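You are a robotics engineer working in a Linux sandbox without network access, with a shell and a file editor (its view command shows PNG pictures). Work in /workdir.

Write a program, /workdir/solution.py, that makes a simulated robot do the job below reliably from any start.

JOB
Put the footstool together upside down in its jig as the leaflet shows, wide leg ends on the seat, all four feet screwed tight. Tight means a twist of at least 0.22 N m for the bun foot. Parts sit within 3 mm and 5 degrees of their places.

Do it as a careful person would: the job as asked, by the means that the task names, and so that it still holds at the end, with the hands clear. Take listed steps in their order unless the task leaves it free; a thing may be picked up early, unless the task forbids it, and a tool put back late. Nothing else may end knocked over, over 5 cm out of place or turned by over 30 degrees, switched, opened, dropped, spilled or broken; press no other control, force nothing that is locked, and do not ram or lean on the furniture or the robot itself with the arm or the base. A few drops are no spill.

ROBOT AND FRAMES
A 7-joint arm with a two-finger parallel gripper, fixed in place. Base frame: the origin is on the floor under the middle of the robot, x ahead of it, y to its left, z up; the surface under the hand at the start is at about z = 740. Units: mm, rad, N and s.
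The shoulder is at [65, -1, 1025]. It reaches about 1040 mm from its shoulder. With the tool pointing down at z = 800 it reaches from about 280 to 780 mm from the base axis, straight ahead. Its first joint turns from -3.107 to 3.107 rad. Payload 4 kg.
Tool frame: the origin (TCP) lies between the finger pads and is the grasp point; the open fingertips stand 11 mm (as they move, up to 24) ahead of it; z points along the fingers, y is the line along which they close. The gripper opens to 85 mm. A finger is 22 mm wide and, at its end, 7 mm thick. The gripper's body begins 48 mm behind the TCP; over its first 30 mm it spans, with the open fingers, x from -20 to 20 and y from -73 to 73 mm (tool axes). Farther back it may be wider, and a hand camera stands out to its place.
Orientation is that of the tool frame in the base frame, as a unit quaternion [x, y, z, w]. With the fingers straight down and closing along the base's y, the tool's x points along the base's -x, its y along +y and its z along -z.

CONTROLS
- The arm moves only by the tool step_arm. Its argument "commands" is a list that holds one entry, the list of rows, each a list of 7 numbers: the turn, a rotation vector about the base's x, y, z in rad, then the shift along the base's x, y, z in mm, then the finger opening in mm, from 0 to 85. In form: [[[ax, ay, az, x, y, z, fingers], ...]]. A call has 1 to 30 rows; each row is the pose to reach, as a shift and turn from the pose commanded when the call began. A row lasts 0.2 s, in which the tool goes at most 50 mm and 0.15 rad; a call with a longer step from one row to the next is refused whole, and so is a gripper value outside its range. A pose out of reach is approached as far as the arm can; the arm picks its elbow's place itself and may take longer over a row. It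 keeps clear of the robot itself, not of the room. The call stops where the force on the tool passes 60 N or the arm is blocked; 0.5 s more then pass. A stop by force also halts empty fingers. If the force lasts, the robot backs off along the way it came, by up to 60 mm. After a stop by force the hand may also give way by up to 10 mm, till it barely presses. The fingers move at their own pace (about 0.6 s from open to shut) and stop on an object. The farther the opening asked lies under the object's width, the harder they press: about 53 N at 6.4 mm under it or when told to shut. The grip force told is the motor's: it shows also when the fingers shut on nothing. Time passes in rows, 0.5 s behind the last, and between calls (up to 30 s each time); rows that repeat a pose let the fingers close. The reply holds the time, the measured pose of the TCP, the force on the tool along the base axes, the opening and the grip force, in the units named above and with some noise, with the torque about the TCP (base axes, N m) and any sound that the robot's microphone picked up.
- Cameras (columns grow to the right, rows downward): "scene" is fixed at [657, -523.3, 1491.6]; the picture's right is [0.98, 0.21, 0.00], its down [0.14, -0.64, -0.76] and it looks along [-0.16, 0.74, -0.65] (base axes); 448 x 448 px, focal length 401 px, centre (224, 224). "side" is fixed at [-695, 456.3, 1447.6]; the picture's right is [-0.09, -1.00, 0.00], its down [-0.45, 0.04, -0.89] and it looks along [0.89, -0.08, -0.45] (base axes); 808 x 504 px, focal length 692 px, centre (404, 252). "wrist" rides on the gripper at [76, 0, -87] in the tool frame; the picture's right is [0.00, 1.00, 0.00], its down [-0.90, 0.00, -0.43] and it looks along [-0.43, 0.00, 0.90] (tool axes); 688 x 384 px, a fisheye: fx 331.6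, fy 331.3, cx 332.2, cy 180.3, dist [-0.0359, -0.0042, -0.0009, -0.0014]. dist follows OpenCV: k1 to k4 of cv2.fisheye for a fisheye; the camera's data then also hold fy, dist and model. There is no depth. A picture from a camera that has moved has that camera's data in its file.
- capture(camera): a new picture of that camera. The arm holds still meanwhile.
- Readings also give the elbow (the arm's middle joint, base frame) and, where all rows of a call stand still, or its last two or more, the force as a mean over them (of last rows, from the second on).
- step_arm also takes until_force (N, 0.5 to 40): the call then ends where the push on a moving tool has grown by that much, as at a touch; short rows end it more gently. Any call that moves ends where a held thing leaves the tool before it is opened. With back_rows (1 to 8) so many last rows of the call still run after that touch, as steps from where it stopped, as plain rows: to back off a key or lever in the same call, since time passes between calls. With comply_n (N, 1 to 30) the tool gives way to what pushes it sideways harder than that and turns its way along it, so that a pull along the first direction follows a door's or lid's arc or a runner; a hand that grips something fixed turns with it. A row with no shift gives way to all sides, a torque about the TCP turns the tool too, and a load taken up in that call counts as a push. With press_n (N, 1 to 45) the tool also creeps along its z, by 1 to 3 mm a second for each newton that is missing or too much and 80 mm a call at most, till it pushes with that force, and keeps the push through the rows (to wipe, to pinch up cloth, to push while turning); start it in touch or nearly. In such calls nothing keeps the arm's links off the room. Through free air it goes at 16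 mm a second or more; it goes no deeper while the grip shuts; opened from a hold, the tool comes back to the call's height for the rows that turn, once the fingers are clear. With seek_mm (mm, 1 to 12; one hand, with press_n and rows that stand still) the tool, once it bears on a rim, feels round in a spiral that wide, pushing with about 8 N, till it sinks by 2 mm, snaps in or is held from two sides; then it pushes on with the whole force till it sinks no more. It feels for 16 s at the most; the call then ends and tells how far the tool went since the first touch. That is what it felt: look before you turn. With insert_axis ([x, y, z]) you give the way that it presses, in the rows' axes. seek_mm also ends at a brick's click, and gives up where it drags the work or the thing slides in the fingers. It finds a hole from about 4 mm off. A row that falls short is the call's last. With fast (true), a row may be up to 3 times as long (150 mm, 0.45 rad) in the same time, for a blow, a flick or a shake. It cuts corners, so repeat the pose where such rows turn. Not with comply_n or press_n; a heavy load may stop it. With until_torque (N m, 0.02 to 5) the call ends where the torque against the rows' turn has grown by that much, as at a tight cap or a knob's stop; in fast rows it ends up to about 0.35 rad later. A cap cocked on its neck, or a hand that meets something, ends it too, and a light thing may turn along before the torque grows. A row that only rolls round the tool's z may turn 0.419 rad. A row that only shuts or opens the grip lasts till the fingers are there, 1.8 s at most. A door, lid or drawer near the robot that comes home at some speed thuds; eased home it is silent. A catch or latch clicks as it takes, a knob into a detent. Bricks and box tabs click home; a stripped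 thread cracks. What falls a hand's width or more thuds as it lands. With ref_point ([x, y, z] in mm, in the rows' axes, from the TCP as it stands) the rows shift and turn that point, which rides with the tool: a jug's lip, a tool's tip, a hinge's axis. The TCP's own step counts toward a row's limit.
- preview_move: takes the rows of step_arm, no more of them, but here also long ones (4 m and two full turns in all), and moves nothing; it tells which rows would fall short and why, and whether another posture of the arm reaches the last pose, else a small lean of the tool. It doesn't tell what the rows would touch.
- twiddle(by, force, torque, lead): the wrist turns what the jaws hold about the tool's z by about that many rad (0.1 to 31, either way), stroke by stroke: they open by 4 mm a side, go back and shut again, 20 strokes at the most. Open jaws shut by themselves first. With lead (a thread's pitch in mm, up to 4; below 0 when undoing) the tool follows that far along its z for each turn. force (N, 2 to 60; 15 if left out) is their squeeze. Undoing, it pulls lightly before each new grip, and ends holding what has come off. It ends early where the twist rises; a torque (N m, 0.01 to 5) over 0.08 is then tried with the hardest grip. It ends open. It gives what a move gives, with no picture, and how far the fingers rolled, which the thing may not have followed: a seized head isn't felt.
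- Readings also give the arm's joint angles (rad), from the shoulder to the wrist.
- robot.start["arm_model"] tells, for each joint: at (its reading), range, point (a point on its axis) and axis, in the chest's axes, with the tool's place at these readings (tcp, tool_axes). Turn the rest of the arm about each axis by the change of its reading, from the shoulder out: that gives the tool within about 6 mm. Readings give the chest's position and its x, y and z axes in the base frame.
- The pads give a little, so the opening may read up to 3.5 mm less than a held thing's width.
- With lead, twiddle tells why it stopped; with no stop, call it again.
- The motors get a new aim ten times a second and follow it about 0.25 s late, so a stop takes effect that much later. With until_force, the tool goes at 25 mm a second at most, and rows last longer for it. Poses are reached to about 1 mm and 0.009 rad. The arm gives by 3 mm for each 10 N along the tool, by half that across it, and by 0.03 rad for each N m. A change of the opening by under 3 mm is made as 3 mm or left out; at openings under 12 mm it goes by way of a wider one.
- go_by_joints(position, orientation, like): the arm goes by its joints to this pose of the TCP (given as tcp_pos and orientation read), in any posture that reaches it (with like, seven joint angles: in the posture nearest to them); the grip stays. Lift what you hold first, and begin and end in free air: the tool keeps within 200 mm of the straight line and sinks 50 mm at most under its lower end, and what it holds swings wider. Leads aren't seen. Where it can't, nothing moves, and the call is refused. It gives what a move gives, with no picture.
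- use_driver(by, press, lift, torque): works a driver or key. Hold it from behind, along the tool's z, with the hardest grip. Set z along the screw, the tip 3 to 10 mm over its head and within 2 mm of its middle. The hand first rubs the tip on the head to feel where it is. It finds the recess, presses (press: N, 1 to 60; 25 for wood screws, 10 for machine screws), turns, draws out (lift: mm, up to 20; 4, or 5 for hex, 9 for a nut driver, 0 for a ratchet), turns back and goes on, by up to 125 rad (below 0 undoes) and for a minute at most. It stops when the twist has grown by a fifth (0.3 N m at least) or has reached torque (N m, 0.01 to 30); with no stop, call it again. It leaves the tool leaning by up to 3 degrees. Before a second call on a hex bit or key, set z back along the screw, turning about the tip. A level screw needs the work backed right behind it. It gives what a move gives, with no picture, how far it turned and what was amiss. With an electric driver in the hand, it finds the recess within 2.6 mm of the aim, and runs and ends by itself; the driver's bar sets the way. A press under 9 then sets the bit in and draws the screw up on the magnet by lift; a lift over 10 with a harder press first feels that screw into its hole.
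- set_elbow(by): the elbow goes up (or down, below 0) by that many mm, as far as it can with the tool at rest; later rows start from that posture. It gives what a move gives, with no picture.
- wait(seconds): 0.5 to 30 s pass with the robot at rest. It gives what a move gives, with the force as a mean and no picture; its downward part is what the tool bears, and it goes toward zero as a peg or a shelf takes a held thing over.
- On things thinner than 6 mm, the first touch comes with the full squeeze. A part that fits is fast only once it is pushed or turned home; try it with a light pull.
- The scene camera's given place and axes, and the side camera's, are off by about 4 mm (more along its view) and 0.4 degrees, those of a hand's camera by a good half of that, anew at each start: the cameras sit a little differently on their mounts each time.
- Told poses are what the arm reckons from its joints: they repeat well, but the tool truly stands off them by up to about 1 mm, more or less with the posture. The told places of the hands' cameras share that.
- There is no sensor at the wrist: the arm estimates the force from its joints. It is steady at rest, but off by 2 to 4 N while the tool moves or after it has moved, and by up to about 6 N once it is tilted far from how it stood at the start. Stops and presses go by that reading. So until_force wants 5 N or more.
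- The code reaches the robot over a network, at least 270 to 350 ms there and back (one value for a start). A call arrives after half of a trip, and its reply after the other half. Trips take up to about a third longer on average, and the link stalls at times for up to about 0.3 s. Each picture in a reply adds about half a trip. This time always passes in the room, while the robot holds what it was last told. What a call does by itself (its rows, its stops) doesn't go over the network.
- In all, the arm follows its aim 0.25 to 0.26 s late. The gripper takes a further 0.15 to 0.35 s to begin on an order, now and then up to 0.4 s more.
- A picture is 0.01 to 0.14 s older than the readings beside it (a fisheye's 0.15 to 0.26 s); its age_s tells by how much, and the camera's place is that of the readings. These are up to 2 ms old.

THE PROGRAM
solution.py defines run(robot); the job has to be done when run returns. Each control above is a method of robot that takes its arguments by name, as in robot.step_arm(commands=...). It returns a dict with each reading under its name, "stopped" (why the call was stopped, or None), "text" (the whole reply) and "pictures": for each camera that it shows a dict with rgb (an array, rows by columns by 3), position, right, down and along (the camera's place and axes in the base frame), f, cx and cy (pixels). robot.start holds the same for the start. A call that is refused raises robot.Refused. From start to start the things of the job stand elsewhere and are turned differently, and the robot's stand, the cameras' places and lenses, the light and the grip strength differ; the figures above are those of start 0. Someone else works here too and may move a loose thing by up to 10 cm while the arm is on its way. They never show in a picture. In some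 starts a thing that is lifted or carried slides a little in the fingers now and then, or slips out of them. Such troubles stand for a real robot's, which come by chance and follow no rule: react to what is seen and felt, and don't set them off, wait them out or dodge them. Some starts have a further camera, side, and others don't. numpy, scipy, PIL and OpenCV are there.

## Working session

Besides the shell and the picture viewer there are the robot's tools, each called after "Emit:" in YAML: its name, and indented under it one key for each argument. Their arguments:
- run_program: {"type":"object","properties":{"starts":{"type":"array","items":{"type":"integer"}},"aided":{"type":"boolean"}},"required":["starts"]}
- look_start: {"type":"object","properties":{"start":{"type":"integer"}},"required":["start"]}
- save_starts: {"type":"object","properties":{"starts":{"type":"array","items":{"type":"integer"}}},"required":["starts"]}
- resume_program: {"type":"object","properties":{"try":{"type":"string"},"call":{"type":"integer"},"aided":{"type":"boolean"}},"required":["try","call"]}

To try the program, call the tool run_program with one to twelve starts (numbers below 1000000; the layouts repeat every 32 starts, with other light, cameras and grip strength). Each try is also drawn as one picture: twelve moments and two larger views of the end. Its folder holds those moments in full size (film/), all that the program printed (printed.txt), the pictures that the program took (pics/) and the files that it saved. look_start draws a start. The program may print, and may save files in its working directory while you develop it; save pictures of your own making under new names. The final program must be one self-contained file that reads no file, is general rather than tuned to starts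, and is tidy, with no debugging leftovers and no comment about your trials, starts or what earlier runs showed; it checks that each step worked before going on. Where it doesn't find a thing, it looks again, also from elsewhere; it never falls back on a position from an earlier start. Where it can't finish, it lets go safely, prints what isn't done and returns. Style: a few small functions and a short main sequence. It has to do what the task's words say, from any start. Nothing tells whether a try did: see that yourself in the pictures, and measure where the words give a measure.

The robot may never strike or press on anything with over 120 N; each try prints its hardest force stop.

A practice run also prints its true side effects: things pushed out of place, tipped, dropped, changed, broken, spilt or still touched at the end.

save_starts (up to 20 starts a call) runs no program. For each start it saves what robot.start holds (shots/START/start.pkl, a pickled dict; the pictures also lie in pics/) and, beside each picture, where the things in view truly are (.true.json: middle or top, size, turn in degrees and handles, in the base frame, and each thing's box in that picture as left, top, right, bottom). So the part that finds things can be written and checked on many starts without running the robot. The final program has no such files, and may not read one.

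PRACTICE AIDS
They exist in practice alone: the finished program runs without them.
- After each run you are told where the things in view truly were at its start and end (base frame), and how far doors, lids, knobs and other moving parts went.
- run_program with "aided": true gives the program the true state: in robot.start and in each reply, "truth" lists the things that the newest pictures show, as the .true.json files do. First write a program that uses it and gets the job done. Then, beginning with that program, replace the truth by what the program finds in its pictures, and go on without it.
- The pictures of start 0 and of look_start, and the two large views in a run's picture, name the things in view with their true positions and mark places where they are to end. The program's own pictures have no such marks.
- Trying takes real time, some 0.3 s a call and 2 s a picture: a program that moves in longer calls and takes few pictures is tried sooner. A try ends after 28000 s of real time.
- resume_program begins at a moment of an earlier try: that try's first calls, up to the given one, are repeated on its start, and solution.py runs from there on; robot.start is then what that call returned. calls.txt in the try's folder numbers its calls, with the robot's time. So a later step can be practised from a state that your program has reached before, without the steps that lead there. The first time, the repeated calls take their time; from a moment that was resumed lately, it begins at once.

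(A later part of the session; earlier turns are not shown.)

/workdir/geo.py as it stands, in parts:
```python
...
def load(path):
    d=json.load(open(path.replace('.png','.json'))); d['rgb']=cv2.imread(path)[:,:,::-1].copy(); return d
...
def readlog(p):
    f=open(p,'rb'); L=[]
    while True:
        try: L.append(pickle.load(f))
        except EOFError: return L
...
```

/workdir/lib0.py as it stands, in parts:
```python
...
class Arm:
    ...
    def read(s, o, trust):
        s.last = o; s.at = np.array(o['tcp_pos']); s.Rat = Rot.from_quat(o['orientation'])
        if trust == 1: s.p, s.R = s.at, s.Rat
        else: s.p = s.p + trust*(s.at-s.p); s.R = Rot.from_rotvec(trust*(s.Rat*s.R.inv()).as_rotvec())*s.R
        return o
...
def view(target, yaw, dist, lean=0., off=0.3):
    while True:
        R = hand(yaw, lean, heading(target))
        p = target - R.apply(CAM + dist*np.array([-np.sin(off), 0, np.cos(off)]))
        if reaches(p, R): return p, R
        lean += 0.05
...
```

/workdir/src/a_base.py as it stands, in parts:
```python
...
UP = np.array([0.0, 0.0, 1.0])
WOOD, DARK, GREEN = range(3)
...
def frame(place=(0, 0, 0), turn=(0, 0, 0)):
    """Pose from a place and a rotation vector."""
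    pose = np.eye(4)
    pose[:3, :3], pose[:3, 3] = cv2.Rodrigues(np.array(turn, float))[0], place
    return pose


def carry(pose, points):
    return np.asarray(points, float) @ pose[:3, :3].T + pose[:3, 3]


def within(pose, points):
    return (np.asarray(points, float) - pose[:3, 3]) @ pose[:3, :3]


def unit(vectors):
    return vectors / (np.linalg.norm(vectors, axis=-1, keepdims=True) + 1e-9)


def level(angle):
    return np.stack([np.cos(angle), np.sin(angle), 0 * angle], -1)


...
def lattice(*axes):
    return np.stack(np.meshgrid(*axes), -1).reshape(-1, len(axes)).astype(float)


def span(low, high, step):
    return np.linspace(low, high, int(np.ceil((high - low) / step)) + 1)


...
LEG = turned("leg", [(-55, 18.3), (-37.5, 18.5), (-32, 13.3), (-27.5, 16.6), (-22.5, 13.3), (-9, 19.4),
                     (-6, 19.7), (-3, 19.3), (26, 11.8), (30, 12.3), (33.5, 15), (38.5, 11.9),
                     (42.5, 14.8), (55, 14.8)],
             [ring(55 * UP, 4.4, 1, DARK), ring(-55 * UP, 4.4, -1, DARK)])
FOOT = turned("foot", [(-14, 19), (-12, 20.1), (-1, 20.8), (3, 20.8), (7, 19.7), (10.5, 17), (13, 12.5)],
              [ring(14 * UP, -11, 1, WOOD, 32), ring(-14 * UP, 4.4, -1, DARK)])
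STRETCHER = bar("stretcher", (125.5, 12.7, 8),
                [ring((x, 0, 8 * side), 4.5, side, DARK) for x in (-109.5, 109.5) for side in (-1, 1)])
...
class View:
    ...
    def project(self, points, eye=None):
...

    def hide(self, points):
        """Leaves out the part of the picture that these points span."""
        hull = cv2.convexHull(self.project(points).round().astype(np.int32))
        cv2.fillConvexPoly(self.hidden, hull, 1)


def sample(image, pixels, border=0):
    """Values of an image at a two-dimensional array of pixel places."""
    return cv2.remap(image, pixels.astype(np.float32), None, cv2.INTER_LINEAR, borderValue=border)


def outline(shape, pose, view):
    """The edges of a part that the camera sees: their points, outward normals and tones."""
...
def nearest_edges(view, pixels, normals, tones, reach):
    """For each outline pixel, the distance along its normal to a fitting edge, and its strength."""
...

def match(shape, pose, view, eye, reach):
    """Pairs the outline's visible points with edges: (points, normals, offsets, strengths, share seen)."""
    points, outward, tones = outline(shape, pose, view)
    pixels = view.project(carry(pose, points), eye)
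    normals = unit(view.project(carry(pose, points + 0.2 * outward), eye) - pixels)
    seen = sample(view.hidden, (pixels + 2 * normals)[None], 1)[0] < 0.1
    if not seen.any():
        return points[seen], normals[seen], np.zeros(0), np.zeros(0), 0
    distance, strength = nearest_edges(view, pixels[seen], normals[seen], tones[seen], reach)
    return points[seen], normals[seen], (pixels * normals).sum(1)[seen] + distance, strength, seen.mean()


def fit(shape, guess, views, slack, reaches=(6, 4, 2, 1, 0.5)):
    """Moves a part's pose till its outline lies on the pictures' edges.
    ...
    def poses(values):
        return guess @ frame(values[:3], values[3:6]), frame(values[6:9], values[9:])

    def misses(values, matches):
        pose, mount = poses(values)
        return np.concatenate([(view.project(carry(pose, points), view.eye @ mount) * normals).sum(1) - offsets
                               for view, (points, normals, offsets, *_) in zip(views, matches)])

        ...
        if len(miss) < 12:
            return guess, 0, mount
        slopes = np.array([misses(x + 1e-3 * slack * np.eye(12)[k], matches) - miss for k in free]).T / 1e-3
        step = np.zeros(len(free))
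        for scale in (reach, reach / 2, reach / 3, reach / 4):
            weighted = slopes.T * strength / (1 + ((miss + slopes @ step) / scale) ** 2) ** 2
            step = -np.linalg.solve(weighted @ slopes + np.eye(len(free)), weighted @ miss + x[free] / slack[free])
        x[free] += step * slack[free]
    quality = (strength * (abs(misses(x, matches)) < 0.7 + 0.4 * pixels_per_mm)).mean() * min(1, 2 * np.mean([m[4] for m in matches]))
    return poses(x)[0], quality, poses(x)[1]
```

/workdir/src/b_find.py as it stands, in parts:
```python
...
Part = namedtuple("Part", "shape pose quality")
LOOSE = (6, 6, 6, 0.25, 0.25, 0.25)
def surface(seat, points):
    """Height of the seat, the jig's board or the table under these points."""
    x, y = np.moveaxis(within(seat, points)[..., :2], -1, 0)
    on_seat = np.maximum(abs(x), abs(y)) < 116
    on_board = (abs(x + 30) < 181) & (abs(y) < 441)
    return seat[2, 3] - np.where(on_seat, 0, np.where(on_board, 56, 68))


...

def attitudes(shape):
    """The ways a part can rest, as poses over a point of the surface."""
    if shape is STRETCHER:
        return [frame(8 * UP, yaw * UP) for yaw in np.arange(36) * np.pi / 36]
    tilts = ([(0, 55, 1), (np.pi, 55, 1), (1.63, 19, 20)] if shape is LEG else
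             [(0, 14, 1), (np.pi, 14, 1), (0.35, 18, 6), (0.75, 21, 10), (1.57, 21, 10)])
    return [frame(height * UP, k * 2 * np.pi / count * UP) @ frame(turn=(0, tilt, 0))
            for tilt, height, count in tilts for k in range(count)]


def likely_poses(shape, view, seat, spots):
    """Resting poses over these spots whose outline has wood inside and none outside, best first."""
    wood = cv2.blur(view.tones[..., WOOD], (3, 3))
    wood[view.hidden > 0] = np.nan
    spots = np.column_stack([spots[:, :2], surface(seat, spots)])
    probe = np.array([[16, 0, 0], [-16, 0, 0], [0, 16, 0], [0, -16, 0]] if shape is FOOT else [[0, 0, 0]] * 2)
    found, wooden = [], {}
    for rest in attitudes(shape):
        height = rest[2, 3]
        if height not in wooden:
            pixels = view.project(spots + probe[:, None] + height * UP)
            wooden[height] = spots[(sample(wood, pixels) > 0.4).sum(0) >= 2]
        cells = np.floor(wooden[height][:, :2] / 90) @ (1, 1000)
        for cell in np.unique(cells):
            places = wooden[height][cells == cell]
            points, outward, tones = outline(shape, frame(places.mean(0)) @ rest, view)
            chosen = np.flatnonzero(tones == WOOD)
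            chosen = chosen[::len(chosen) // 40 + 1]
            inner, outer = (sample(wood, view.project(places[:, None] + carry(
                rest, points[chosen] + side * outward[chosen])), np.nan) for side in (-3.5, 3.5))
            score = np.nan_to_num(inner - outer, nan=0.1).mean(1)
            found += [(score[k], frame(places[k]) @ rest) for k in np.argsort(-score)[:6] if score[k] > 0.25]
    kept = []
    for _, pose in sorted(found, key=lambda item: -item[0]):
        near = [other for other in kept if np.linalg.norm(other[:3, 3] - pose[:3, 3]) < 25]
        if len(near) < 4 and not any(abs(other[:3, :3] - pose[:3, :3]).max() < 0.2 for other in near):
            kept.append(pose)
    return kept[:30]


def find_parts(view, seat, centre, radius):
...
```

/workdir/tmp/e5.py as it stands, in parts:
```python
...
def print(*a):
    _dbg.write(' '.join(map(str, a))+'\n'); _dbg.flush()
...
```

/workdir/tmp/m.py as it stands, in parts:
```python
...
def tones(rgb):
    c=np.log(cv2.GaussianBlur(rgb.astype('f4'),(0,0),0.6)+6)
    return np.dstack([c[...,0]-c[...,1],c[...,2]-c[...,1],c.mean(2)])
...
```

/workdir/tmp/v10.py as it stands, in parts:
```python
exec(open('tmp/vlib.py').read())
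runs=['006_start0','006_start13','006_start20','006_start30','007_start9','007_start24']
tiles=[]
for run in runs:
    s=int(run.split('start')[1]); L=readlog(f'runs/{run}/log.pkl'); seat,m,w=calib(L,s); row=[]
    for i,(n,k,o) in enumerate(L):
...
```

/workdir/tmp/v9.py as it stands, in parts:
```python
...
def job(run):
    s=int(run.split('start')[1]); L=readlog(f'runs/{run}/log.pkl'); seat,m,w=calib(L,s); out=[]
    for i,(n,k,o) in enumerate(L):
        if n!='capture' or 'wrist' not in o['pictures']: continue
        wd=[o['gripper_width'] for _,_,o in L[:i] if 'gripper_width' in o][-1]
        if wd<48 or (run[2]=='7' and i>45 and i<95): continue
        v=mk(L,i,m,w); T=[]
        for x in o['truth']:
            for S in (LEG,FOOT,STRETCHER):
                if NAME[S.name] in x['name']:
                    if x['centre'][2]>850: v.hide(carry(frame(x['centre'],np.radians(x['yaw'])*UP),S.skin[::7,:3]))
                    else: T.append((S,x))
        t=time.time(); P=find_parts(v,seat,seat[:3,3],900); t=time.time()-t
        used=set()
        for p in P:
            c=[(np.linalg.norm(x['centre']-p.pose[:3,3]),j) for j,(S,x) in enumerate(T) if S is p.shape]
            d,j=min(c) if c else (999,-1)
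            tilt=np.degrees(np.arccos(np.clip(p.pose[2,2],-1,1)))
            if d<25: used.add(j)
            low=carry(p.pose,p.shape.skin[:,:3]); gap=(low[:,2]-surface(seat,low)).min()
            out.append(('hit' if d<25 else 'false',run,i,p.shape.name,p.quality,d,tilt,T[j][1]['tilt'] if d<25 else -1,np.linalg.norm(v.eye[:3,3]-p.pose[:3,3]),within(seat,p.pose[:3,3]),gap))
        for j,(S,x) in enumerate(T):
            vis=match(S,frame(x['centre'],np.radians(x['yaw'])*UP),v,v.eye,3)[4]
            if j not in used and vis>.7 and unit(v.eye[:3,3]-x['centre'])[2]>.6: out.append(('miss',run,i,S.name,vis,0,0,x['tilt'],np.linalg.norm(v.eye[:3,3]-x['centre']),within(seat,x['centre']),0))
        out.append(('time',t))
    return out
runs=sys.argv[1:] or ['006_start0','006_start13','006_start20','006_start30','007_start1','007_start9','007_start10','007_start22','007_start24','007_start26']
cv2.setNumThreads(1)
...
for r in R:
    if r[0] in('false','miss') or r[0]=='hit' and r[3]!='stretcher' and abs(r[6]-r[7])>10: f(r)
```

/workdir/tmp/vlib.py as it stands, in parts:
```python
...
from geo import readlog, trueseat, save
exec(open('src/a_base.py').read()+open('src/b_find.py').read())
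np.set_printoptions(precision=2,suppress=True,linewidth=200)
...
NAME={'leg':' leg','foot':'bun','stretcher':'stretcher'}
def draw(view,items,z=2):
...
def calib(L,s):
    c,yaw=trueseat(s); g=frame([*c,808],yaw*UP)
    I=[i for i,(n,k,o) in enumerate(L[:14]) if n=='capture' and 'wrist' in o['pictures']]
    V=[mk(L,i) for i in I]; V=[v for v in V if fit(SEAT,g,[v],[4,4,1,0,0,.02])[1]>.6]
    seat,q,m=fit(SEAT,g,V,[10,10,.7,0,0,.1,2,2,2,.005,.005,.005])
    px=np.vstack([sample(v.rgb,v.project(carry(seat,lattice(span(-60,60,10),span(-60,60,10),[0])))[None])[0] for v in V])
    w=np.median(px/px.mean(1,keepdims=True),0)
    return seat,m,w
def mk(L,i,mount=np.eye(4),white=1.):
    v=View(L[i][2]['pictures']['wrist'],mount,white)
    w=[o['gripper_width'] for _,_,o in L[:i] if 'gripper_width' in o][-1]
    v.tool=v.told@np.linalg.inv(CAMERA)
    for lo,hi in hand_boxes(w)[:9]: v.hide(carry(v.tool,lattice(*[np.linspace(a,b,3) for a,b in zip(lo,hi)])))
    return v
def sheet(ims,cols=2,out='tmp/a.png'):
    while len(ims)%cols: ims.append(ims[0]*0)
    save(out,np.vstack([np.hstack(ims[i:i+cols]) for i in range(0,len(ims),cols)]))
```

View /workdir/tmp/a.png

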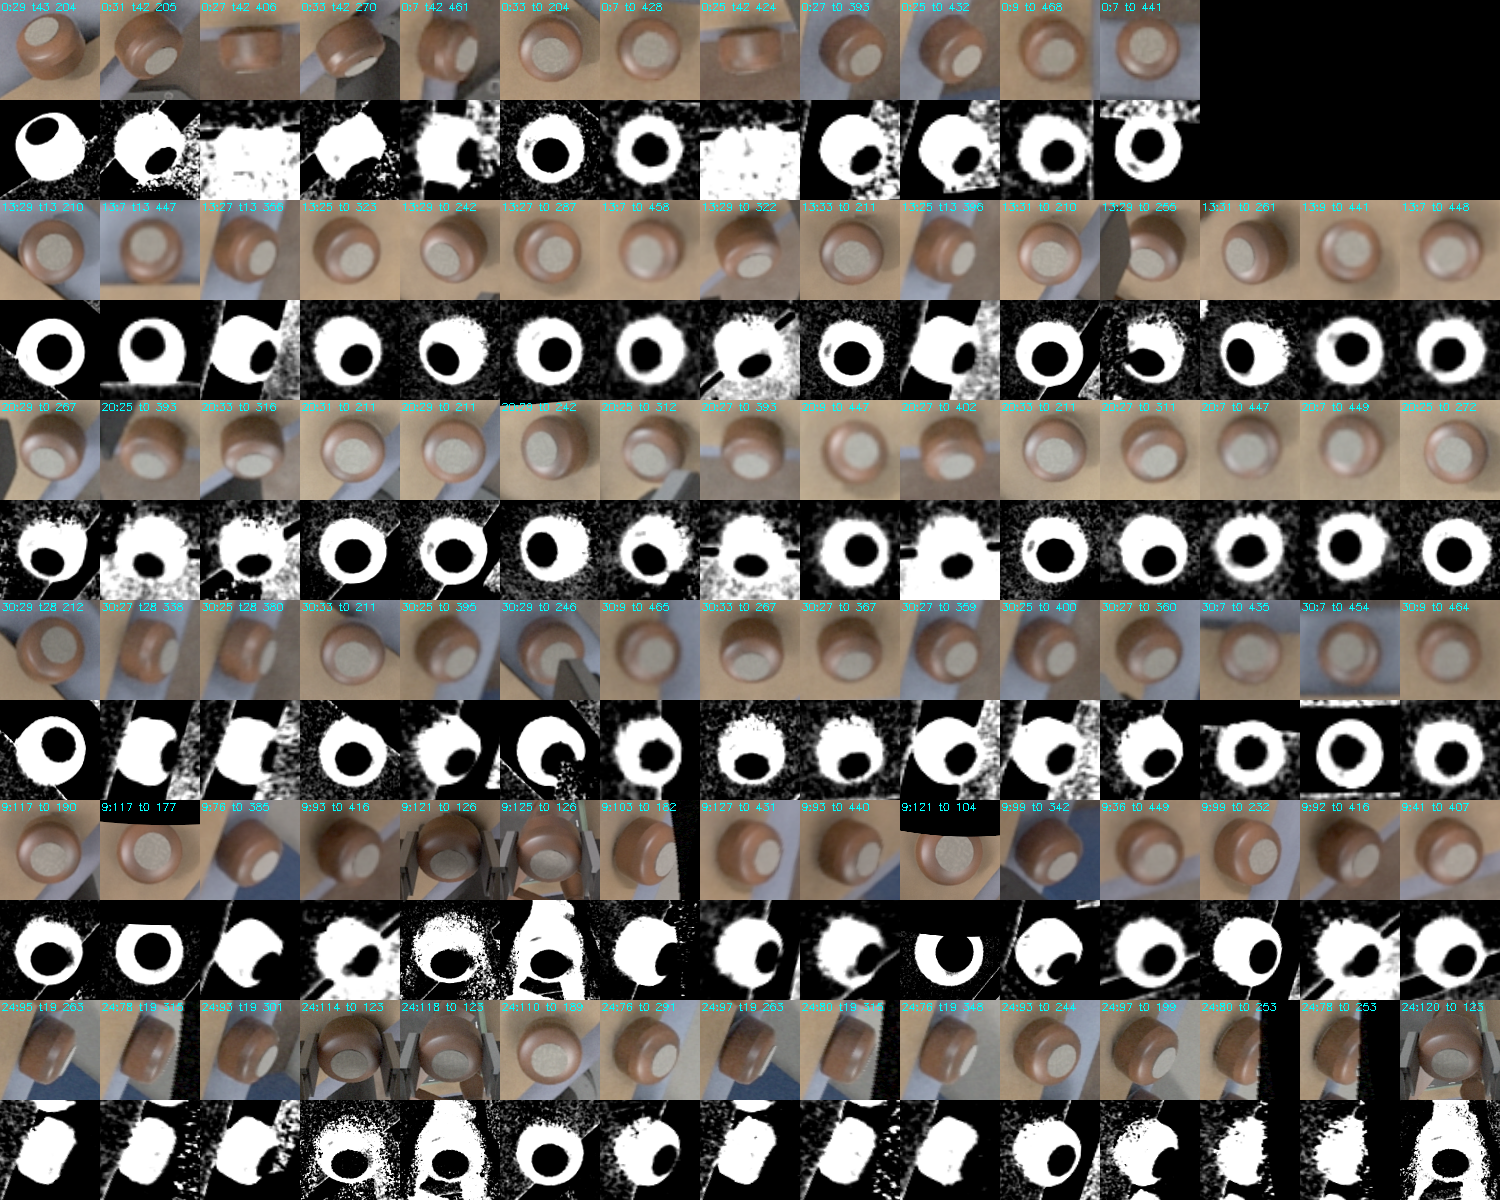

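```bash
cd /workdir && cat > tmp/v11.py <<'E'
exec(open('tmp/vlib.py').read())
import pickle
from multiprocessing import Pool
FELT=np.vstack([r*level(np.arange(8)*np.pi/4)+14*UP for r in (3,7.5)])
def feats(S,p,v,seat):
    wood=v.tones[...,0].copy(); wood[v.hidden>0]=np.nan
    px=v.project(carry(p,S.skin[::3,:3])); hull=cv2.convexHull(px.round().astype(np.int32))
    area=np.zeros(wood.shape,np.uint8); cv2.fillConvexPoly(area,hull,1)
    eye=within(p,v.eye[:3,3]); sk=S.skin[(unit(eye-S.skin[:,:3])*S.skin[:,3:]).sum(1)>.4]
    pts=sk[:,:3]-1.5*sk[:,3:]
    ins=np.nanmean(sample(wood,v.project(carry(p,pts))[None],np.nan))
    o,n,t=outline(S,p,v); out=np.nanmean(sample(wood,v.project(carry(p,(o+4*n)[t==0][:len(t)-32*(S is FOOT and unit(eye-14*UP)[2]>.3)]))[None],np.nan))
    felt=grey=np.nan
    if S is FOOT and unit(eye-14*UP)[2]>.25:
        f=v.project(carry(p,FELT))[None]; felt=np.nanmean(sample(wood,f,np.nan))
        c=np.log(np.median(sample(v.rgb,f)[0],0)+8); grey=(c[0]-c[1],c[2]-c[1],c.mean())
    low=carry(p,S.skin[:,:3]); gap=(low[:,2]-surface(seat,low)).min()
    return dict(ins=ins,out=out,felt=felt,grey=grey,gap=gap,hull=hull,woodarea=np.nansum(wood*area),area=area.sum(),seen=match(S,p,v,v.eye,2)[4])
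def job(run):
    s=int(run.split('start')[1]); L=readlog(f'runs/{run}/log.pkl'); seat,m,w=calib(L,s); out=[]
    for i,(n,k,o) in enumerate(L):
        if n!='capture' or 'wrist' not in o['pictures']: continue
        wd=[o['gripper_width'] for _,_,o in L[:i] if 'gripper_width' in o][-1]
        if wd<48 or (run[2]=='7' and i>45 and i<75): continue
        v=mk(L,i,m,w); T=[]
        for x in o['truth']:
            for S in (LEG,FOOT,STRETCHER):
                if NAME[S.name] in x['name']:
                    if x['centre'][2]>850: v.hide(carry(frame(x['centre'],np.radians(x['yaw'])*UP),S.skin[::7,:3]))
                    else: T.append(dict(x,shape=S.name,vis=match(S,frame(x['centre'],np.radians(x['yaw'])*UP),v,v.eye,3)[4],elev=unit(v.eye[:3,3]-x['centre'])[2],D=np.linalg.norm(v.eye[:3,3]-x['centre'])))
        spots = carry(seat, lattice(span(-245, 400, 5), span(-505, 600, 5), [-56])); d=v.eye[:3,3]-spots; l=within(seat,spots)
        spots=spots[(unit(d)[:,2]>.6)&(np.linalg.norm(d,axis=1)<600)&~((l[:,0]>200)&(abs(l[:,1]+10)<210))]
        H=[]
        for S in (LEG,STRETCHER,FOOT):
            for g in likely_poses(S,v,seat,spots):
                p,q,_=fit(S,g,[v],LOOSE)
                if q>.35: H.append(dict(feats(S,p,v,seat),shape=S.name,pose=p,q=q,guess=g,local=within(seat,p[:3,3]),D=np.linalg.norm(v.eye[:3,3]-p[:3,3])))
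        out.append((run,i,T,H))
    return out
import warnings; warnings.simplefilter('ignore')
runs=sys.argv[1:] or ['006_start0','006_start13','006_start20','006_start30','007_start9','007_start24','007_start1','007_start10','007_start22','007_start26']
cv2.setNumThreads(1)
R=sum(Pool(2).map(job,runs,1),[]); pickle.dump(R,open('tmp/v11.pkl','wb'))
E
time OMP_NUM_THREADS=1 OPENBLAS_NUM_THREADS=1 timeout 570 python tmp/v11.py
cat > tmp/v12.py <<'E'
import pickle,numpy as np,cv2
np.set_printoptions(precision=2,suppress=True,linewidth=200)
R=pickle.load(open('tmp/v11.pkl','rb'))
for run,i,T,H in R:
    for h in H:
        h['tilt']=np.degrees(np.arccos(np.clip(h['pose'][2,2],-1,1)))
        c=[(np.linalg.norm(t['centre']-h['pose'][:3,3]),j) for j,t in enumerate(T) if t['shape']==h['shape']]
        h['d'],h['j']=min(c) if c else (999,-1)
        h['dt']=abs(h['tilt']-T[h['j']]['tilt']%(180 if h['shape']=='stretcher' else 999)) if c else 99
        h['good']=h['d']<12 and h['dt']<12
if __name__=='__main__':
  A=[h for r in R for h in r[3]]
  for nm in ('leg','foot','stretcher'):
    for good in (1,0):
        B=[h for h in A if h['shape']==nm and h['good']==good and h['q']>.55]
        print(nm,good,len(B),*[f"{k}{np.nanpercentile([h[k] for h in B],[2,10,50,90,98])}" for k in ('q','ins','out','gap')+(('felt',) if nm=='foot' else ())])
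  print(np.percentile([h['grey'] for h in A if h['shape']=='foot' and h['good'] and np.ndim(h['grey'])],[2,10,50,90,98],axis=0).T)
E
python tmp/v12.py
```

```text
leg 1 253 q[0.68 0.75 0.91 0.97 0.99] ins[0.84 0.94 0.99 1.   1.  ] out[0.   0.02 0.1  0.3  0.4 ] gap[-5.11 -3.79 -1.37  1.14  4.04]
leg 0 90 q[0.55 0.56 0.59 0.69 0.85] ins[0.73 0.8  0.96 0.99 0.99] out[0.02 0.08 0.19 0.33 0.39] gap[-11.72  -9.21  -2.71   3.23   5.63]
foot 1 295 q[0.62 0.75 0.9  0.98 1.  ] ins[0.9  0.93 0.96 0.98 0.99] out[0.02 0.04 0.11 0.33 0.5 ] gap[-6.38 -3.72 -0.36  4.33  6.8 ] felt[0.   0.   0.   0.02 0.03]
foot 0 1187 q[0.55 0.57 0.65 0.76 0.86] ins[0.62 0.69 0.96 1.   1.  ] out[0.02 0.06 0.27 0.4  0.47] gap[-12.24  -5.06  -1.99   1.11   3.45] felt[0.   0.   0.92 1.   1.  ]
stretcher 1 175 q[0.74 0.79 0.9  0.95 0.96] ins[0.73 0.84 0.96 0.99 1.  ] out[0.04 0.06 0.12 0.18 0.21] gap[-10.35  -6.31  -2.8   -0.64   0.86]
stretcher 0 745 q[0.55 0.57 0.63 0.73 0.79] ins[0.68 0.73 0.83 0.95 0.98] out[0.04 0.1  0.16 0.23 0.26] gap[-19.95 -10.42  -4.08  -1.31   0.23]
[[ 0.02  0.03  0.03  0.04  0.05]
 [-0.08 -0.07 -0.06 -0.05 -0.04]
 [ 4.48  4.64  4.83  5.01  5.2 ]]
real	3m19.604s
user	6m18.788s
sys	0m0.618s
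```

```bash
cd /workdir && cat > tmp/v13.py <<'E'
exec(open('tmp/v12.py').read().split("if __name__")[0])
import sys
def score(h):
    s=h['q']*np.nan_to_num(h['ins'])
    if h['shape']=='foot':
        if np.ndim(h['grey']) and not np.isnan(h['felt']): s*=np.clip(1.6-np.hypot(h['grey'][0]-.03,h['grey'][1]+.06)/.09,0,1)*(h['grey'][2]>3.9)
        else: s*=.8
    s*=np.clip(1.5-abs(h['gap']+1.5)/(8+h['D']/50),0,1)
    l=h['local']
    if l[2]>0 and abs(l[:2]).max()>104: s=0
    if h['shape']=='stretcher' and h['tilt']>8: s*=.8
    return s
n=dict(hit=0,false=0,miss=0,att=0)
for run,i,T,H in R:
    for h in H: h['s']=score(h)
    taken=np.zeros((384,688),'u1'); used=set()
    for h in sorted(H,key=lambda h:-(h['s']-.35)*dict(leg=1.6,foot=1,stretcher=2.2)[h['shape']]):
        if h['s']<float(sys.argv[1]): continue
        a=np.zeros_like(taken); cv2.fillConvexPoly(a,h['hull'],1)
        if (a*taken).sum()>.4*a.sum(): continue
        taken|=a
        k='hit' if h['d']<20 and h['dt']<14 else 'att' if h['d']<25 else 'false'
        if k!='false': used.add(h['j'])
        n[k]+=1
        if k!='hit': print(k,run[2:],i,h['shape'],f"s{h['s']:.2f} q{h['q']:.2f} in{h['ins']:.2f} out{h['out']:.2f} seen{h['seen']:.2f} t{h['tilt']:.0f} dt{h['dt']:.0f} D{h['D']:.0f} gap{h['gap']:.0f}",h['local'].round())
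    for j,t in enumerate(T):
        if j not in used and t['vis']>.75 and t['elev']>.66 and t['D']<560: n['miss']+=1; print('miss',run[2:],i,t['shape'],t['tilt'],f"vis{t['vis']:.2f} el{t['elev']:.2f} D{t['D']:.0f}",max([h['s'] for h in H if h['j']==j and h['good']]+[0]).__round__(2))
print(n)
E
python tmp/v13.py .55 | tail -70
```

```text
att 6_start0 7 foot s0.61 q0.83 in0.92 out0.06 seen1.00 t72 dt29 D513 gap-6 [ 163. -363.  -50.]
false 6_start0 7 foot s0.55 q0.71 in0.97 out0.28 seen1.00 t106 dt64 D445 gap1 [-115. -267.  -34.]
miss 6_start0 7 stretcher 180 vis1.00 el0.91 D471 0
miss 6_start0 9 foot 42 vis1.00 el0.89 D486 0
miss 6_start0 11 foot 43 vis1.00 el0.69 D505 0.43
miss 6_start0 27 foot 42 vis1.00 el0.66 D406 0
miss 6_start13 7 stretcher 0 vis1.00 el0.87 D508 0.49
att 6_start13 11 foot s0.55 q0.71 in0.97 out0.22 seen1.00 t40 dt27 D581 gap-3 [  -6. -447.  -46.]
miss 6_start13 11 foot 0 vis1.00 el0.70 D505 0
miss 6_start13 15 leg 0 vis1.00 el0.87 D443 0
att 6_start13 17 leg s0.67 q0.84 in0.82 out0.06 seen1.00 t177 dt177 D409 gap-10 [ 49. 260. -11.]
false 6_start13 27 stretcher s0.67 q0.70 in0.96 out0.16 seen0.76 t2 dt2 D287 gap0 [  28. -196.  -47.]
miss 6_start13 27 stretcher 0 vis1.00 el0.92 D297 0.56
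false 6_start13 29 stretcher s0.59 q0.62 in0.95 out0.20 seen0.47 t2 dt2 D325 gap-4 [ -60. -261.  -49.]
att 6_start13 33 foot s0.64 q0.90 in0.89 out0.04 seen0.65 t100 dt87 D225 gap-4 [ -13. -458.  -48.]
miss 6_start13 33 stretcher 0 vis0.86 el0.74 D282 0
att 6_start20 11 stretcher s0.61 q0.82 in0.93 out0.19 seen1.00 t17 dt17 D599 gap-6 [  -1. -466.  -53.]
false 6_start20 17 foot s0.58 q0.74 in0.98 out0.29 seen1.00 t170 dt170 D447 gap-3 [ 51. 331. -44.]
false 6_start20 17 foot s0.56 q0.70 in1.00 out0.33 seen1.00 t154 dt154 D437 gap2 [  1. 238. -36.]
miss 6_start20 17 leg 0 vis1.00 el0.99 D401 0
miss 6_start20 17 leg 0 vis1.00 el0.99 D402 0
false 6_start20 19 foot s0.62 q0.80 in0.97 out0.27 seen0.68 t79 dt79 D327 gap-1 [-145.  299.  -35.]
miss 6_start20 29 foot 0 vis1.00 el0.75 D267 0
false 6_start20 31 foot s0.67 q0.85 in0.99 out0.18 seen0.76 t98 dt98 D198 gap1 [-118. -262.  -34.]
false 6_start20 33 leg s0.58 q0.59 in0.98 out0.03 seen0.52 t95 dt95 D235 gap-3 [ -65. -468.  -51.]
att 6_start30 11 foot s0.64 q0.87 in0.93 out0.17 seen1.00 t53 dt25 D572 gap-4 [ 106. -451.  -46.]
false 6_start30 17 foot s0.73 q0.92 in1.00 out0.12 seen1.00 t166 dt166 D440 gap-1 [ 50. 252. -41.]
false 6_start30 17 foot s0.69 q0.86 in1.00 out0.08 seen0.74 t83 dt83 D472 gap0 [199. 267. -47.]
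miss 6_start30 17 leg 0 vis1.00 el1.00 D400 0
att 6_start30 33 foot s0.57 q0.72 in0.99 out0.10 seen1.00 t176 dt176 D270 gap-3 [-147. -337.  -45.]
att 7_start9 25 foot s0.68 q0.86 in0.99 out0.04 seen0.51 t174 dt174 D501 gap-1 [-190. -250.  -43.]
att 7_start9 41 foot s0.56 q0.72 in0.97 out0.02 seen1.00 t178 dt178 D434 gap-1 [-166. -331.  -44.]
miss 7_start9 44 leg 0 vis1.00 el0.94 D223 0
false 7_start9 78 stretcher s0.57 q0.66 in0.87 out0.04 seen0.46 t0 dt0 D157 gap-2 [  19. -257.  -49.]
false 7_start9 84 stretcher s0.56 q0.77 in0.73 out0.13 seen0.54 t2 dt2 D134 gap-5 [  56. -179.  -50.]
att 7_start9 99 foot s0.56 q0.71 in1.00 out0.04 seen1.00 t179 dt179 D235 gap-4 [ 102. -413.  -46.]
miss 7_start9 119 foot 0 vis1.00 el0.80 D125 0
miss 7_start24 5 leg 0 vis1.00 el0.70 D460 0.71
miss 7_start24 44 leg 0 vis1.00 el0.94 D222 0
false 7_start24 78 stretcher s0.59 q0.64 in0.92 out0.07 seen0.35 t1 dt1 D133 gap-2 [  56. -259.  -49.]
att 7_start24 93 foot s0.57 q0.72 in0.99 out0.06 seen1.00 t178 dt178 D248 gap-4 [  41. -419.  -46.]
miss 7_start1 7 foot 0 vis1.00 el0.69 D511 0
miss 7_start1 25 foot 0 vis1.00 el0.67 D494 0
false 7_start10 7 foot s0.60 q0.77 in0.97 out0.16 seen1.00 t32 dt4 D586 gap2 [ -74. -437.  -34.]
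false 7_start10 12 foot s0.57 q0.76 in0.93 out0.27 seen0.60 t82 dt82 D371 gap2 [-122.  237.  -33.]
att 7_start10 41 foot s0.60 q0.78 in0.97 out0.27 seen1.00 t32 dt4 D484 gap3 [ -79. -443.  -35.]
false 7_start22 12 foot s0.60 q0.77 in0.97 out0.06 seen0.70 t101 dt101 D296 gap0 [-70. 268. -35.]
false 7_start22 14 foot s0.67 q0.87 in0.97 out0.16 seen0.62 t83 dt83 D303 gap-0 [-137.  355.  -35.]
false 7_start22 81 foot s0.57 q0.73 in0.99 out0.13 seen1.00 t149 dt149 D348 gap-3 [  95. -182.  -41.]
false 7_start22 88 foot s0.58 q0.85 in0.85 out0.00 seen0.61 t41 dt41 D447 gap-3 [-229.  130.  -48.]
false 7_start22 90 foot s0.63 q0.81 in0.97 out0.17 seen0.80 t37 dt37 D334 gap2 [  95. -172.  -32.]
false 7_start22 99 foot s0.62 q0.82 in0.95 out0.19 seen0.85 t37 dt37 D339 gap-1 [  95. -175.  -34.]
false 7_start26 41 foot s0.59 q0.76 in0.98 out0.27 seen1.00 t85 dt85 D551 gap1 [134. 336. -34.]
false 7_start26 44 foot s0.65 q0.81 in1.00 out0.18 seen0.22 t28 dt28 D337 gap1 [-27. 406. -34.]
false 7_start26 81 foot s0.65 q0.91 in0.90 out0.06 seen0.61 t33 dt33 D335 gap2 [  95. -233.  -32.]
{'hit': 539, 'false': 24, 'miss': 19, 'att': 12}
```

```bash
cd /workdir && cat > tmp/v14.py <<'E'
exec(open('tmp/vlib.py').read())
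ims=[]
for a in sys.argv[1:]:
    run,i=a.split(':'); i=int(i); s=int(run.split('start')[1]); L=readlog(f'runs/{run}/log.pkl'); seat,m,w=calib(L,s)
    v=mk(L,i,m,w); im=draw(v,[],1); wd=np.dstack([(255*v.tones[...,0]).astype('u1')]*3)
    ims+=[im,wd]
sheet(ims)
E
python tmp/v14.py 007_start9:44 006_start20:29 006_start13:15 006_start0:7
```

```text
(no output)
```

View /workdir/tmp/a.png

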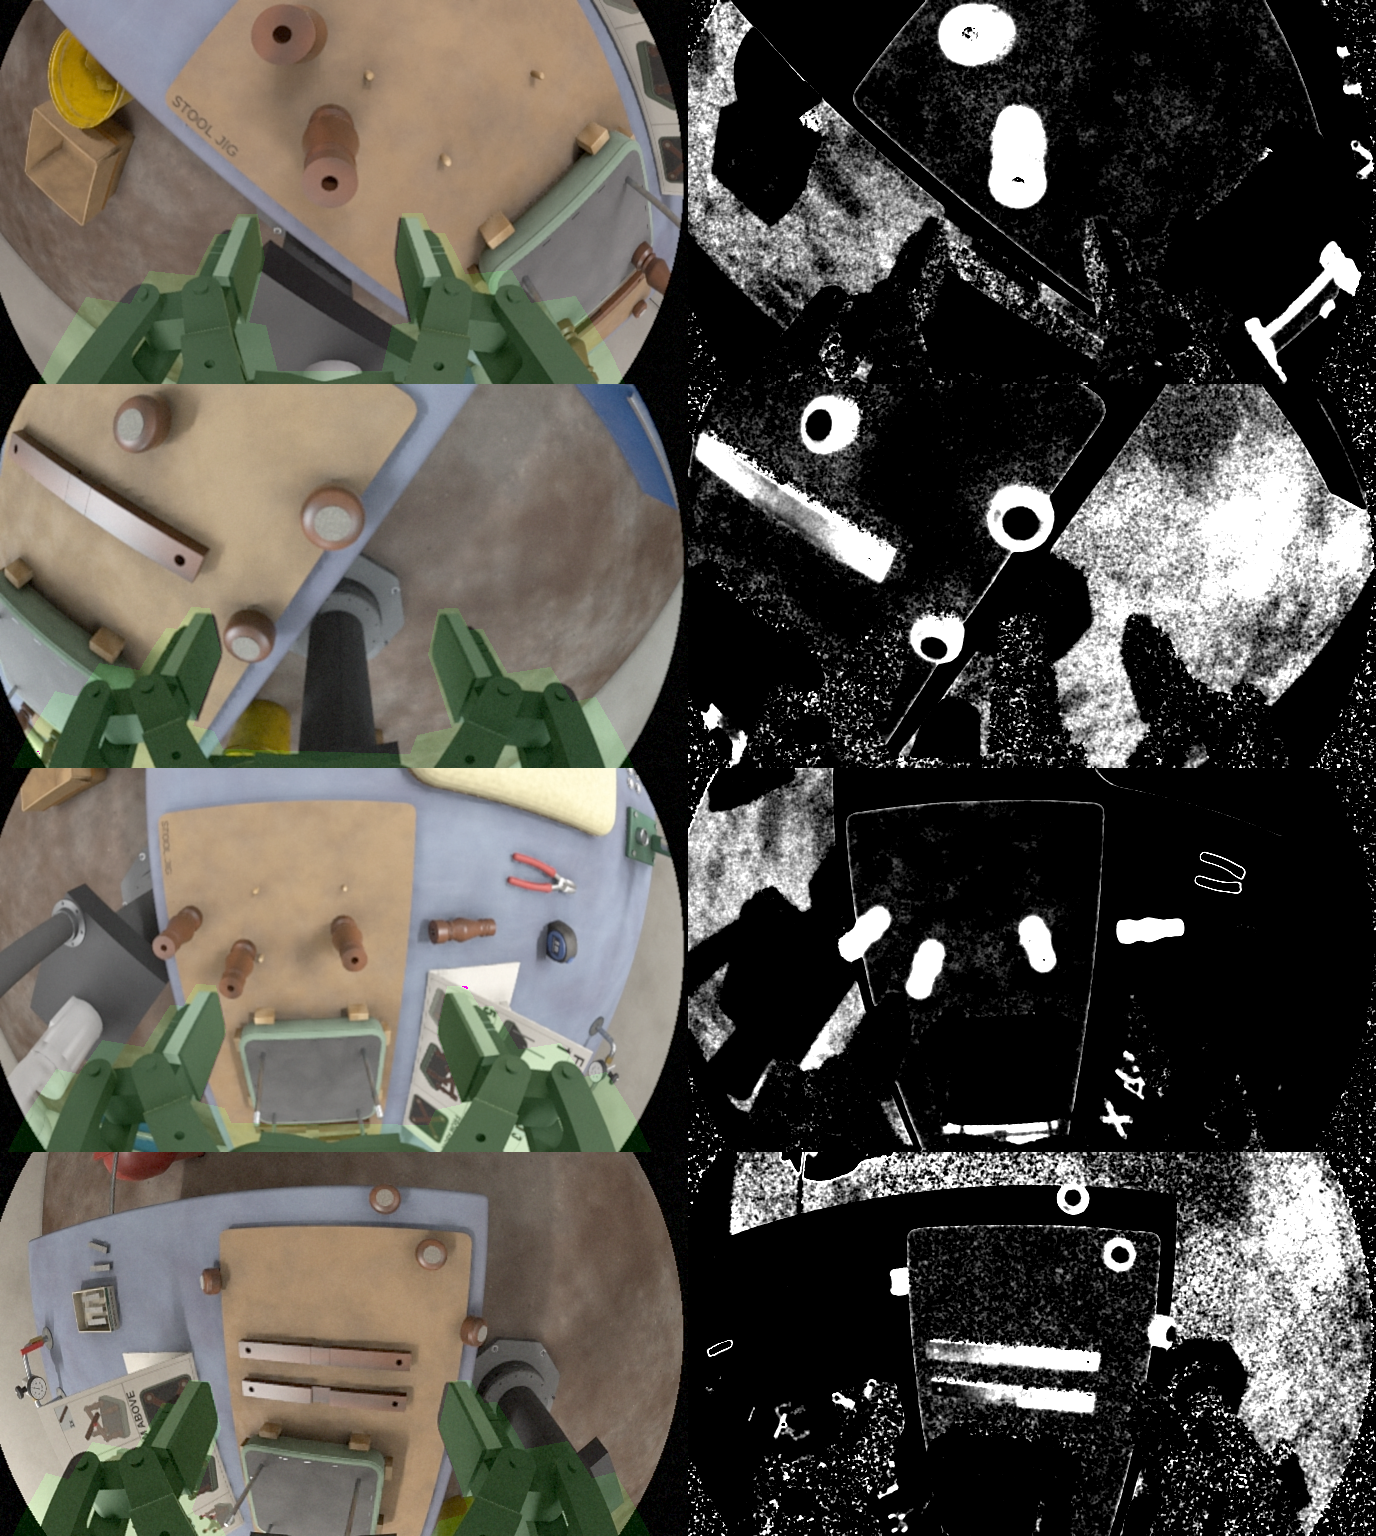

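```bash
cd /workdir && python - <<'E'
s=open('src/a_base.py').read()
s=s.replace('''def match(shape, pose, view, eye, reach):
    """Pairs the outline's visible points with edges: (points, normals, offsets, strengths, share seen)."""
    points, outward, tones = outline(shape, pose, view)
    pixels = view.project(carry(pose, points), eye)
    normals = unit(view.project(carry(pose, points + 0.2 * outward), eye) - pixels)
    seen = sample(view.hidden, (pixels + 2 * normals)[None], 1)[0] < 0.1
    if not seen.any():
        return points[seen], normals[seen], np.zeros(0), np.zeros(0), 0
    distance, strength = nearest_edges(view, pixels[seen], normals[seen], tones[seen], reach)
    return points[seen], normals[seen], (pixels * normals).sum(1)[seen] + distance, strength, seen.mean()
''','''def rarity(outward):
    """Weights that let the few edge points of one direction count beside the many of another."""
    weights = (outward @ outward.T > 0.9).sum(1) ** -0.5
    return weights / weights.sum()


def match(shape, pose, view, eye, reach):
    """Pairs the outline's visible points with edges: (points, normals, offsets, strengths, weights)."""
    points, outward, tones = outline(shape, pose, view)
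    pixels = view.project(carry(pose, points), eye)
    normals = unit(view.project(carry(pose, points + 0.2 * outward), eye) - pixels)
    seen = sample(view.hidden, (pixels + 2 * normals)[None], 1)[0] < 0.1 if len(points) else np.zeros(0, bool)
    if not seen.any():
        return points[seen], normals[seen], *np.zeros((3, 0))
    distance, strength = nearest_edges(view, pixels[seen], normals[seen], tones[seen], reach)
    return points[seen], normals[seen], (pixels * normals).sum(1)[seen] + distance, strength, rarity(outward)[seen]
''')
s=s.replace('''    quality = (strength * (abs(misses(x, matches)) < 0.7 + 0.4 * pixels_per_mm)).mean() * min(1, 2 * np.mean([m[4] for m in matches]))
    return poses(x)[0], quality, poses(x)[1]''','''    weights = np.concatenate([m[4] for m in matches]) / len(views)
    matched = strength * (abs(misses(x, matches)) < 0.7 + 0.4 * pixels_per_mm)
    return poses(x)[0], weights @ matched / max(weights.sum(), 0.4), poses(x)[1]''')
open('src/a_base.py','w').write(s)
s=open('src/b_find.py').read()
a=s.index('def attitudes(')
s=s[:a]+'''def attitudes(shape):
    """The ways a part can rest, as poses over a point of the surface."""
    if shape is STRETCHER:
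        return [frame(8 * UP, yaw * UP) for yaw in np.arange(36) * np.pi / 36]
    tilts = ([(0, 55, 1), (np.pi, 55, 1), (1.63, 19, 20)] if shape is LEG else
             [(0, 14, 1), (np.pi, 14, 1), (0.35, 18, 6), (0.75, 21, 10), (1.57, 21, 10)])
    return [frame(height * UP, k * 2 * np.pi / count * UP) @ frame(turn=(0, tilt, 0))
            for tilt, height, count in tilts for k in range(count)]


def likely_poses(shape, view, seat, spots):
    """Resting poses over these spots whose outline has wood inside and none outside."""
    wood = cv2.blur(view.wood(), (3, 3))
    spots = np.column_stack([spots[:, :2], surface(seat, spots)])
    probes = level(np.arange(4) * np.pi / 2)[:, None] * (16 if shape is FOOT else 9)
    found, wooden = [], {}
    for rest in attitudes(shape):
        height = rest[2, 3]
        if height not in wooden:
            wooden[height] = spots[(sample(wood, view.project(spots + probes + height * UP)) > 0.3).sum(0) >= 2]
        cells = np.floor(wooden[height][:, :2] / 70) @ (1, 1000)
        for cell in np.unique(cells):
            places = wooden[height][cells == cell]
            points, outward, tones = outline(shape, frame(places.mean(0)) @ rest, view)
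            weights = np.cumsum(rarity(outward) * (tones == WOOD))
            chosen = np.searchsorted(weights, np.arange(0.5, 36) / 36 * weights[-1])
            inner, outer = (sample(wood, view.project(places[:, None] + carry(
                rest, points[chosen] + side * outward[chosen])), np.nan) for side in (-3.5, 3.5))
            score = np.nan_to_num(inner - outer, nan=0.15).mean(1)
            found += [(score[k], frame(places[k]) @ rest) for k in np.argsort(-score)[:4] if score[k] > 0.3]
    kept = []
    for score, pose in sorted(found, key=lambda item: -item[0]):
        near = [(best, other) for best, other in kept if np.linalg.norm(other[:3, 3] - pose[:3, 3]) < 25]
        alike = [other for _, other in near if abs(other[2, 2] - pose[2, 2]) < 0.02]
        if all(score > best - 0.25 for best, _ in near) and len(alike) < 2 and all(
                abs(other[:3, :3] - pose[:3, :3]).max() > 0.05 for other in alike):
            kept.append((score, pose))
    return [pose for _, pose in kept[:40]]


def likeness(shape, pose, view, seat):
    """From 0 to 1: is the outline filled with wood, is a foot's felt grey, and does the part rest on something?"""
    eye = within(pose, view.eye[:3, 3])
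    front = shape.skin[(unit(eye - shape.skin[:, :3]) * shape.skin[:, 3:]).sum(1) > 0.4]
    wood = sample(view.wood(), view.project(carry(pose, front[:, :3] - 1.5 * front[:, 3:]))[None], np.nan)
    score = np.nansum(wood) / max(np.isfinite(wood).sum(), 1)
    if shape is FOOT:
        felt = view.project(carry(pose, 6 * level(np.arange(8) * np.pi / 4) + 14 * UP))[None]
        red, green, blue = np.log(np.median(sample(view.rgb, felt)[0], 0) + 8)
        shown = unit(eye - 14 * UP)[2] > 0.25 and sample(view.hidden, felt, 1).mean() < 0.5
        score *= np.clip(1.6 - np.hypot(red - green - 0.03, blue - green + 0.06) / 0.09, 0, 1) if shown else 0.8
    skin, local = carry(pose, shape.skin[:, :3]), within(seat, pose[:3, 3])
    afloat = abs((skin[:, 2] - surface(seat, skin)).min()) / (8 + np.linalg.norm(eye) / 50)
    return score * np.clip(1.5 - afloat, 0, 1) * (local[2] < 0 or abs(local[:2]).max() < 104)


def refit(shape, pose, view, seat):
    """The loose part that lies about at this pose."""
    pose, quality, _ = fit(shape, pose, [view], LOOSE)
    return Part(shape, pose, quality * likeness(shape, pose, view, seat) if quality > 0.3 else 0)


def find_parts(view, seat, centre, radius):
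    """All loose parts that a picture shows within a radius of a place."""
    spots = lattice(span(-245, 400, 5), span(-505, 600, 5), [-56])
    spots = carry(seat, spots[(spots[:, 0] < 200) | (abs(spots[:, 1] + 10) > 210)])
    spots = spots[(unit(view.eye[:3, 3] - spots)[:, 2] > 0.6) & (np.linalg.norm((spots - centre)[:, :2], axis=1) < radius)]
    parts, taken = [], np.zeros_like(view.hidden)
    fits = [refit(shape, pose, view, seat) for shape in (LEG, STRETCHER, FOOT) if len(spots)
            for pose in likely_poses(shape, view, seat, spots)]
    for part in sorted(fits, key=lambda part: (0.35 - part.quality) * np.ptp(part.shape.skin[:, :3]) ** 0.45):
        area = np.zeros_like(taken)
        pixels = view.project(carry(part.pose, part.shape.skin[::5, :3])).round().astype(np.int32)
        cv2.fillConvexPoly(area, cv2.convexHull(pixels), 1)
        if part.quality > 0.55 and (area * taken).sum() < 0.4 * area.sum():
            parts.append(part)
            taken = np.maximum(taken, area)
    return parts
'''
open('src/b_find.py','w').write(s)
s=open('src/a_base.py').read()
s=s.replace('''    def hide(self, points):''','''    def wood(self):
        return np.where(self.hidden > 0, np.float32(np.nan), self.tones[..., WOOD])

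    def hide(self, points):''')
open('src/a_base.py','w').write(s)
s=open('tmp/v9.py').read()
s=s.replace("v.eye,3)[4]","v.eye,3)[4].sum()").replace("i<95","i<75").replace("[2]>.6:","[2]>.66 and np.linalg.norm(v.eye[:3,3]-x['centre'])<560:").replace("P=find_parts(v,seat,seat[:3,3],900)","P=find_parts(v,seat,v.eye[:3,3],400)").replace("abs(r[6]-r[7])>10","abs(r[6]-r[7])>13")
open('tmp/v9.py','w').write(s)
E
time OMP_NUM_THREADS=1 OPENBLAS_NUM_THREADS=1 timeout 570 python tmp/v9.py > tmp/v9.txt; wc -l tmp/v9.txt; head -80 tmp/v9.txt
```

```text
55 tmp/v9.txt
time [1.32 3.03 5.86 8.6 ]
leg 211 q [0.69 0.82 0.9 ] d [2.94 4.98 8.16] gap [-4.83 -1.49  2.  ]
foot 155 q [0.68 0.79 0.86] d [ 3.01  6.32 10.93] gap [-7.63 -0.28  5.91]
stretcher 135 q [0.65 0.77 0.86] d [2.12 3.52 5.56] gap [-8.56 -2.6   1.29]
miss 6_start0 7 stretcher q1.00 d0 t0/0 D498 [ -12. -194.  -49.] gap0
miss 6_start0 7 stretcher q1.00 d0 t0/180 D471 [ -12. -259.  -49.] gap0
miss 6_start0 11 foot q1.00 d0 t0/43 D505 [ 159. -361.  -48.] gap0
miss 6_start0 27 foot q1.00 d0 t0/42 D406 [-223. -309.  -48.] gap0
false 6_start13 7 foot q0.57 d170 t68/-1 D494 [-114. -201.  -37.] gap-4
miss 6_start13 7 stretcher q1.00 d0 t0/0 D508 [ -10. -195.  -47.] gap0
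miss 6_start13 15 leg q1.00 d0 t0/0 D443 [-173.  283.    0.] gap0
false 6_start13 17 leg q0.62 d50 t5/-1 D443 [204. 253. -12.] gap-1
hit 6_start13 17 leg q0.61 d11 t177/0 D409 [ 49. 260. -11.] gap-10
false 6_start13 29 leg q0.62 d519 t97/-1 D306 [  56. -267.  -41.] gap-6
hit 6_start20 7 foot q0.75 d3 t178/0 D500 [-194. -228.  -43.] gap-1
hit 6_start20 17 leg q0.62 d7 t179/0 D406 [  6. 242.  -5.] gap-5
false 6_start20 17 foot q0.58 d608 t167/-1 D444 [ 51. 330. -41.] gap-1
miss 6_start20 17 leg q1.00 d0 t0/0 D402 [ 47. 323.  -0.] gap0
false 6_start20 19 foot q0.58 d531 t77/-1 D323 [-142.  303.  -32.] gap2
false 6_start20 31 foot q0.62 d86 t98/-1 D199 [-118. -262.  -34.] gap1
false 6_start20 33 leg q0.56 d715 t95/-1 D235 [ -65. -468.  -51.] gap-3
false 6_start30 17 foot q0.74 d622 t166/-1 D440 [ 50. 252. -41.] gap-1
miss 6_start30 17 leg q1.00 d0 t0/0 D400 [ 50. 251.  -1.] gap0
hit 7_start9 25 foot q0.65 d2 t174/0 D501 [-190. -250.  -43.] gap-1
miss 7_start9 44 leg q1.00 d0 t0/0 D223 [-123.  310.   -1.] gap0
miss 7_start10 5 leg q0.78 d0 t0/0 D486 [-135.  233.   -1.] gap0
false 7_start10 12 foot q0.56 d580 t26/-1 D374 [-125.  237.  -35.] gap-0
false 7_start22 12 foot q0.58 d551 t76/-1 D296 [-70. 267. -34.] gap-0
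false 7_start22 79 leg q0.71 d72 t96/-1 D440 [  59. -241.  -36.] gap-1
false 7_start22 79 foot q0.59 d259 t45/-1 D390 [  95. -180.  -35.] gap-2
false 7_start22 81 foot q0.57 d268 t37/-1 D334 [  95. -172.  -31.] gap2
false 7_start22 88 leg q0.58 d73 t95/-1 D442 [  60. -242.  -37.] gap-0
false 7_start22 88 foot q0.60 d252 t41/-1 D401 [  95. -188.  -41.] gap-8
false 7_start22 90 foot q0.57 d268 t37/-1 D334 [  95. -172.  -32.] gap2
miss 7_start22 90 leg q1.00 d0 t0/91 D154 [45. 90. 23.] gap0
false 7_start22 97 leg q0.73 d62 t100/-1 D430 [  60. -232.  -30.] gap2
false 7_start22 97 foot q0.57 d258 t45/-1 D393 [  95. -182.  -36.] gap-4
false 7_start22 99 foot q0.57 d268 t37/-1 D334 [  95. -172.  -31.] gap2
miss 7_start24 5 leg q1.00 d0 t0/0 D460 [ 75. 221.  -0.] gap0
miss 7_start24 44 leg q1.00 d0 t0/0 D222 [-177.  290.   -0.] gap0
false 7_start26 7 foot q0.59 d73 t46/-1 D526 [-234. -169.  -49.] gap-4
false 7_start26 44 foot q0.69 d668 t94/-1 D336 [-26. 410. -34.] gap1
false 7_start26 79 foot q0.73 d202 t48/-1 D351 [  95. -184.  -36.] gap-3
false 7_start26 79 foot q0.64 d137 t140/-1 D400 [  95. -249.  -40.] gap-3
false 7_start26 81 foot q0.68 d207 t43/-1 D294 [  95. -179.  -36.] gap-3
false 7_start26 81 foot q0.63 d154 t33/-1 D335 [  95. -233.  -32.] gap2
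false 7_start26 88 foot q0.68 d206 t51/-1 D347 [  95. -180.  -33.] gap-1
false 7_start26 88 foot q0.61 d145 t45/-1 D390 [  95. -242.  -33.] gap-1
miss 7_start26 88 leg q1.00 d0 t0/94 D222 [29. 39. 19.] gap0
false 7_start26 90 foot q0.71 d204 t38/-1 D297 [  95. -182.  -36.] gap-3
false 7_start26 90 foot q0.69 d154 t34/-1 D335 [  95. -233.  -31.] gap3
false 7_start26 97 foot q0.68 d205 t49/-1 D347 [  95. -182.  -33.] gap-1
false 7_start26 97 foot q0.62 d145 t44/-1 D389 [  95. -242.  -33.] gap0
false 7_start26 99 foot q0.72 d207 t42/-1 D295 [  95. -179.  -36.] gap-3
false 7_start26 99 foot q0.63 d154 t35/-1 D335 [  95. -233.  -30.] gap3
real	4m40.394s
user	8m45.385s
sys	0m0.686s
```

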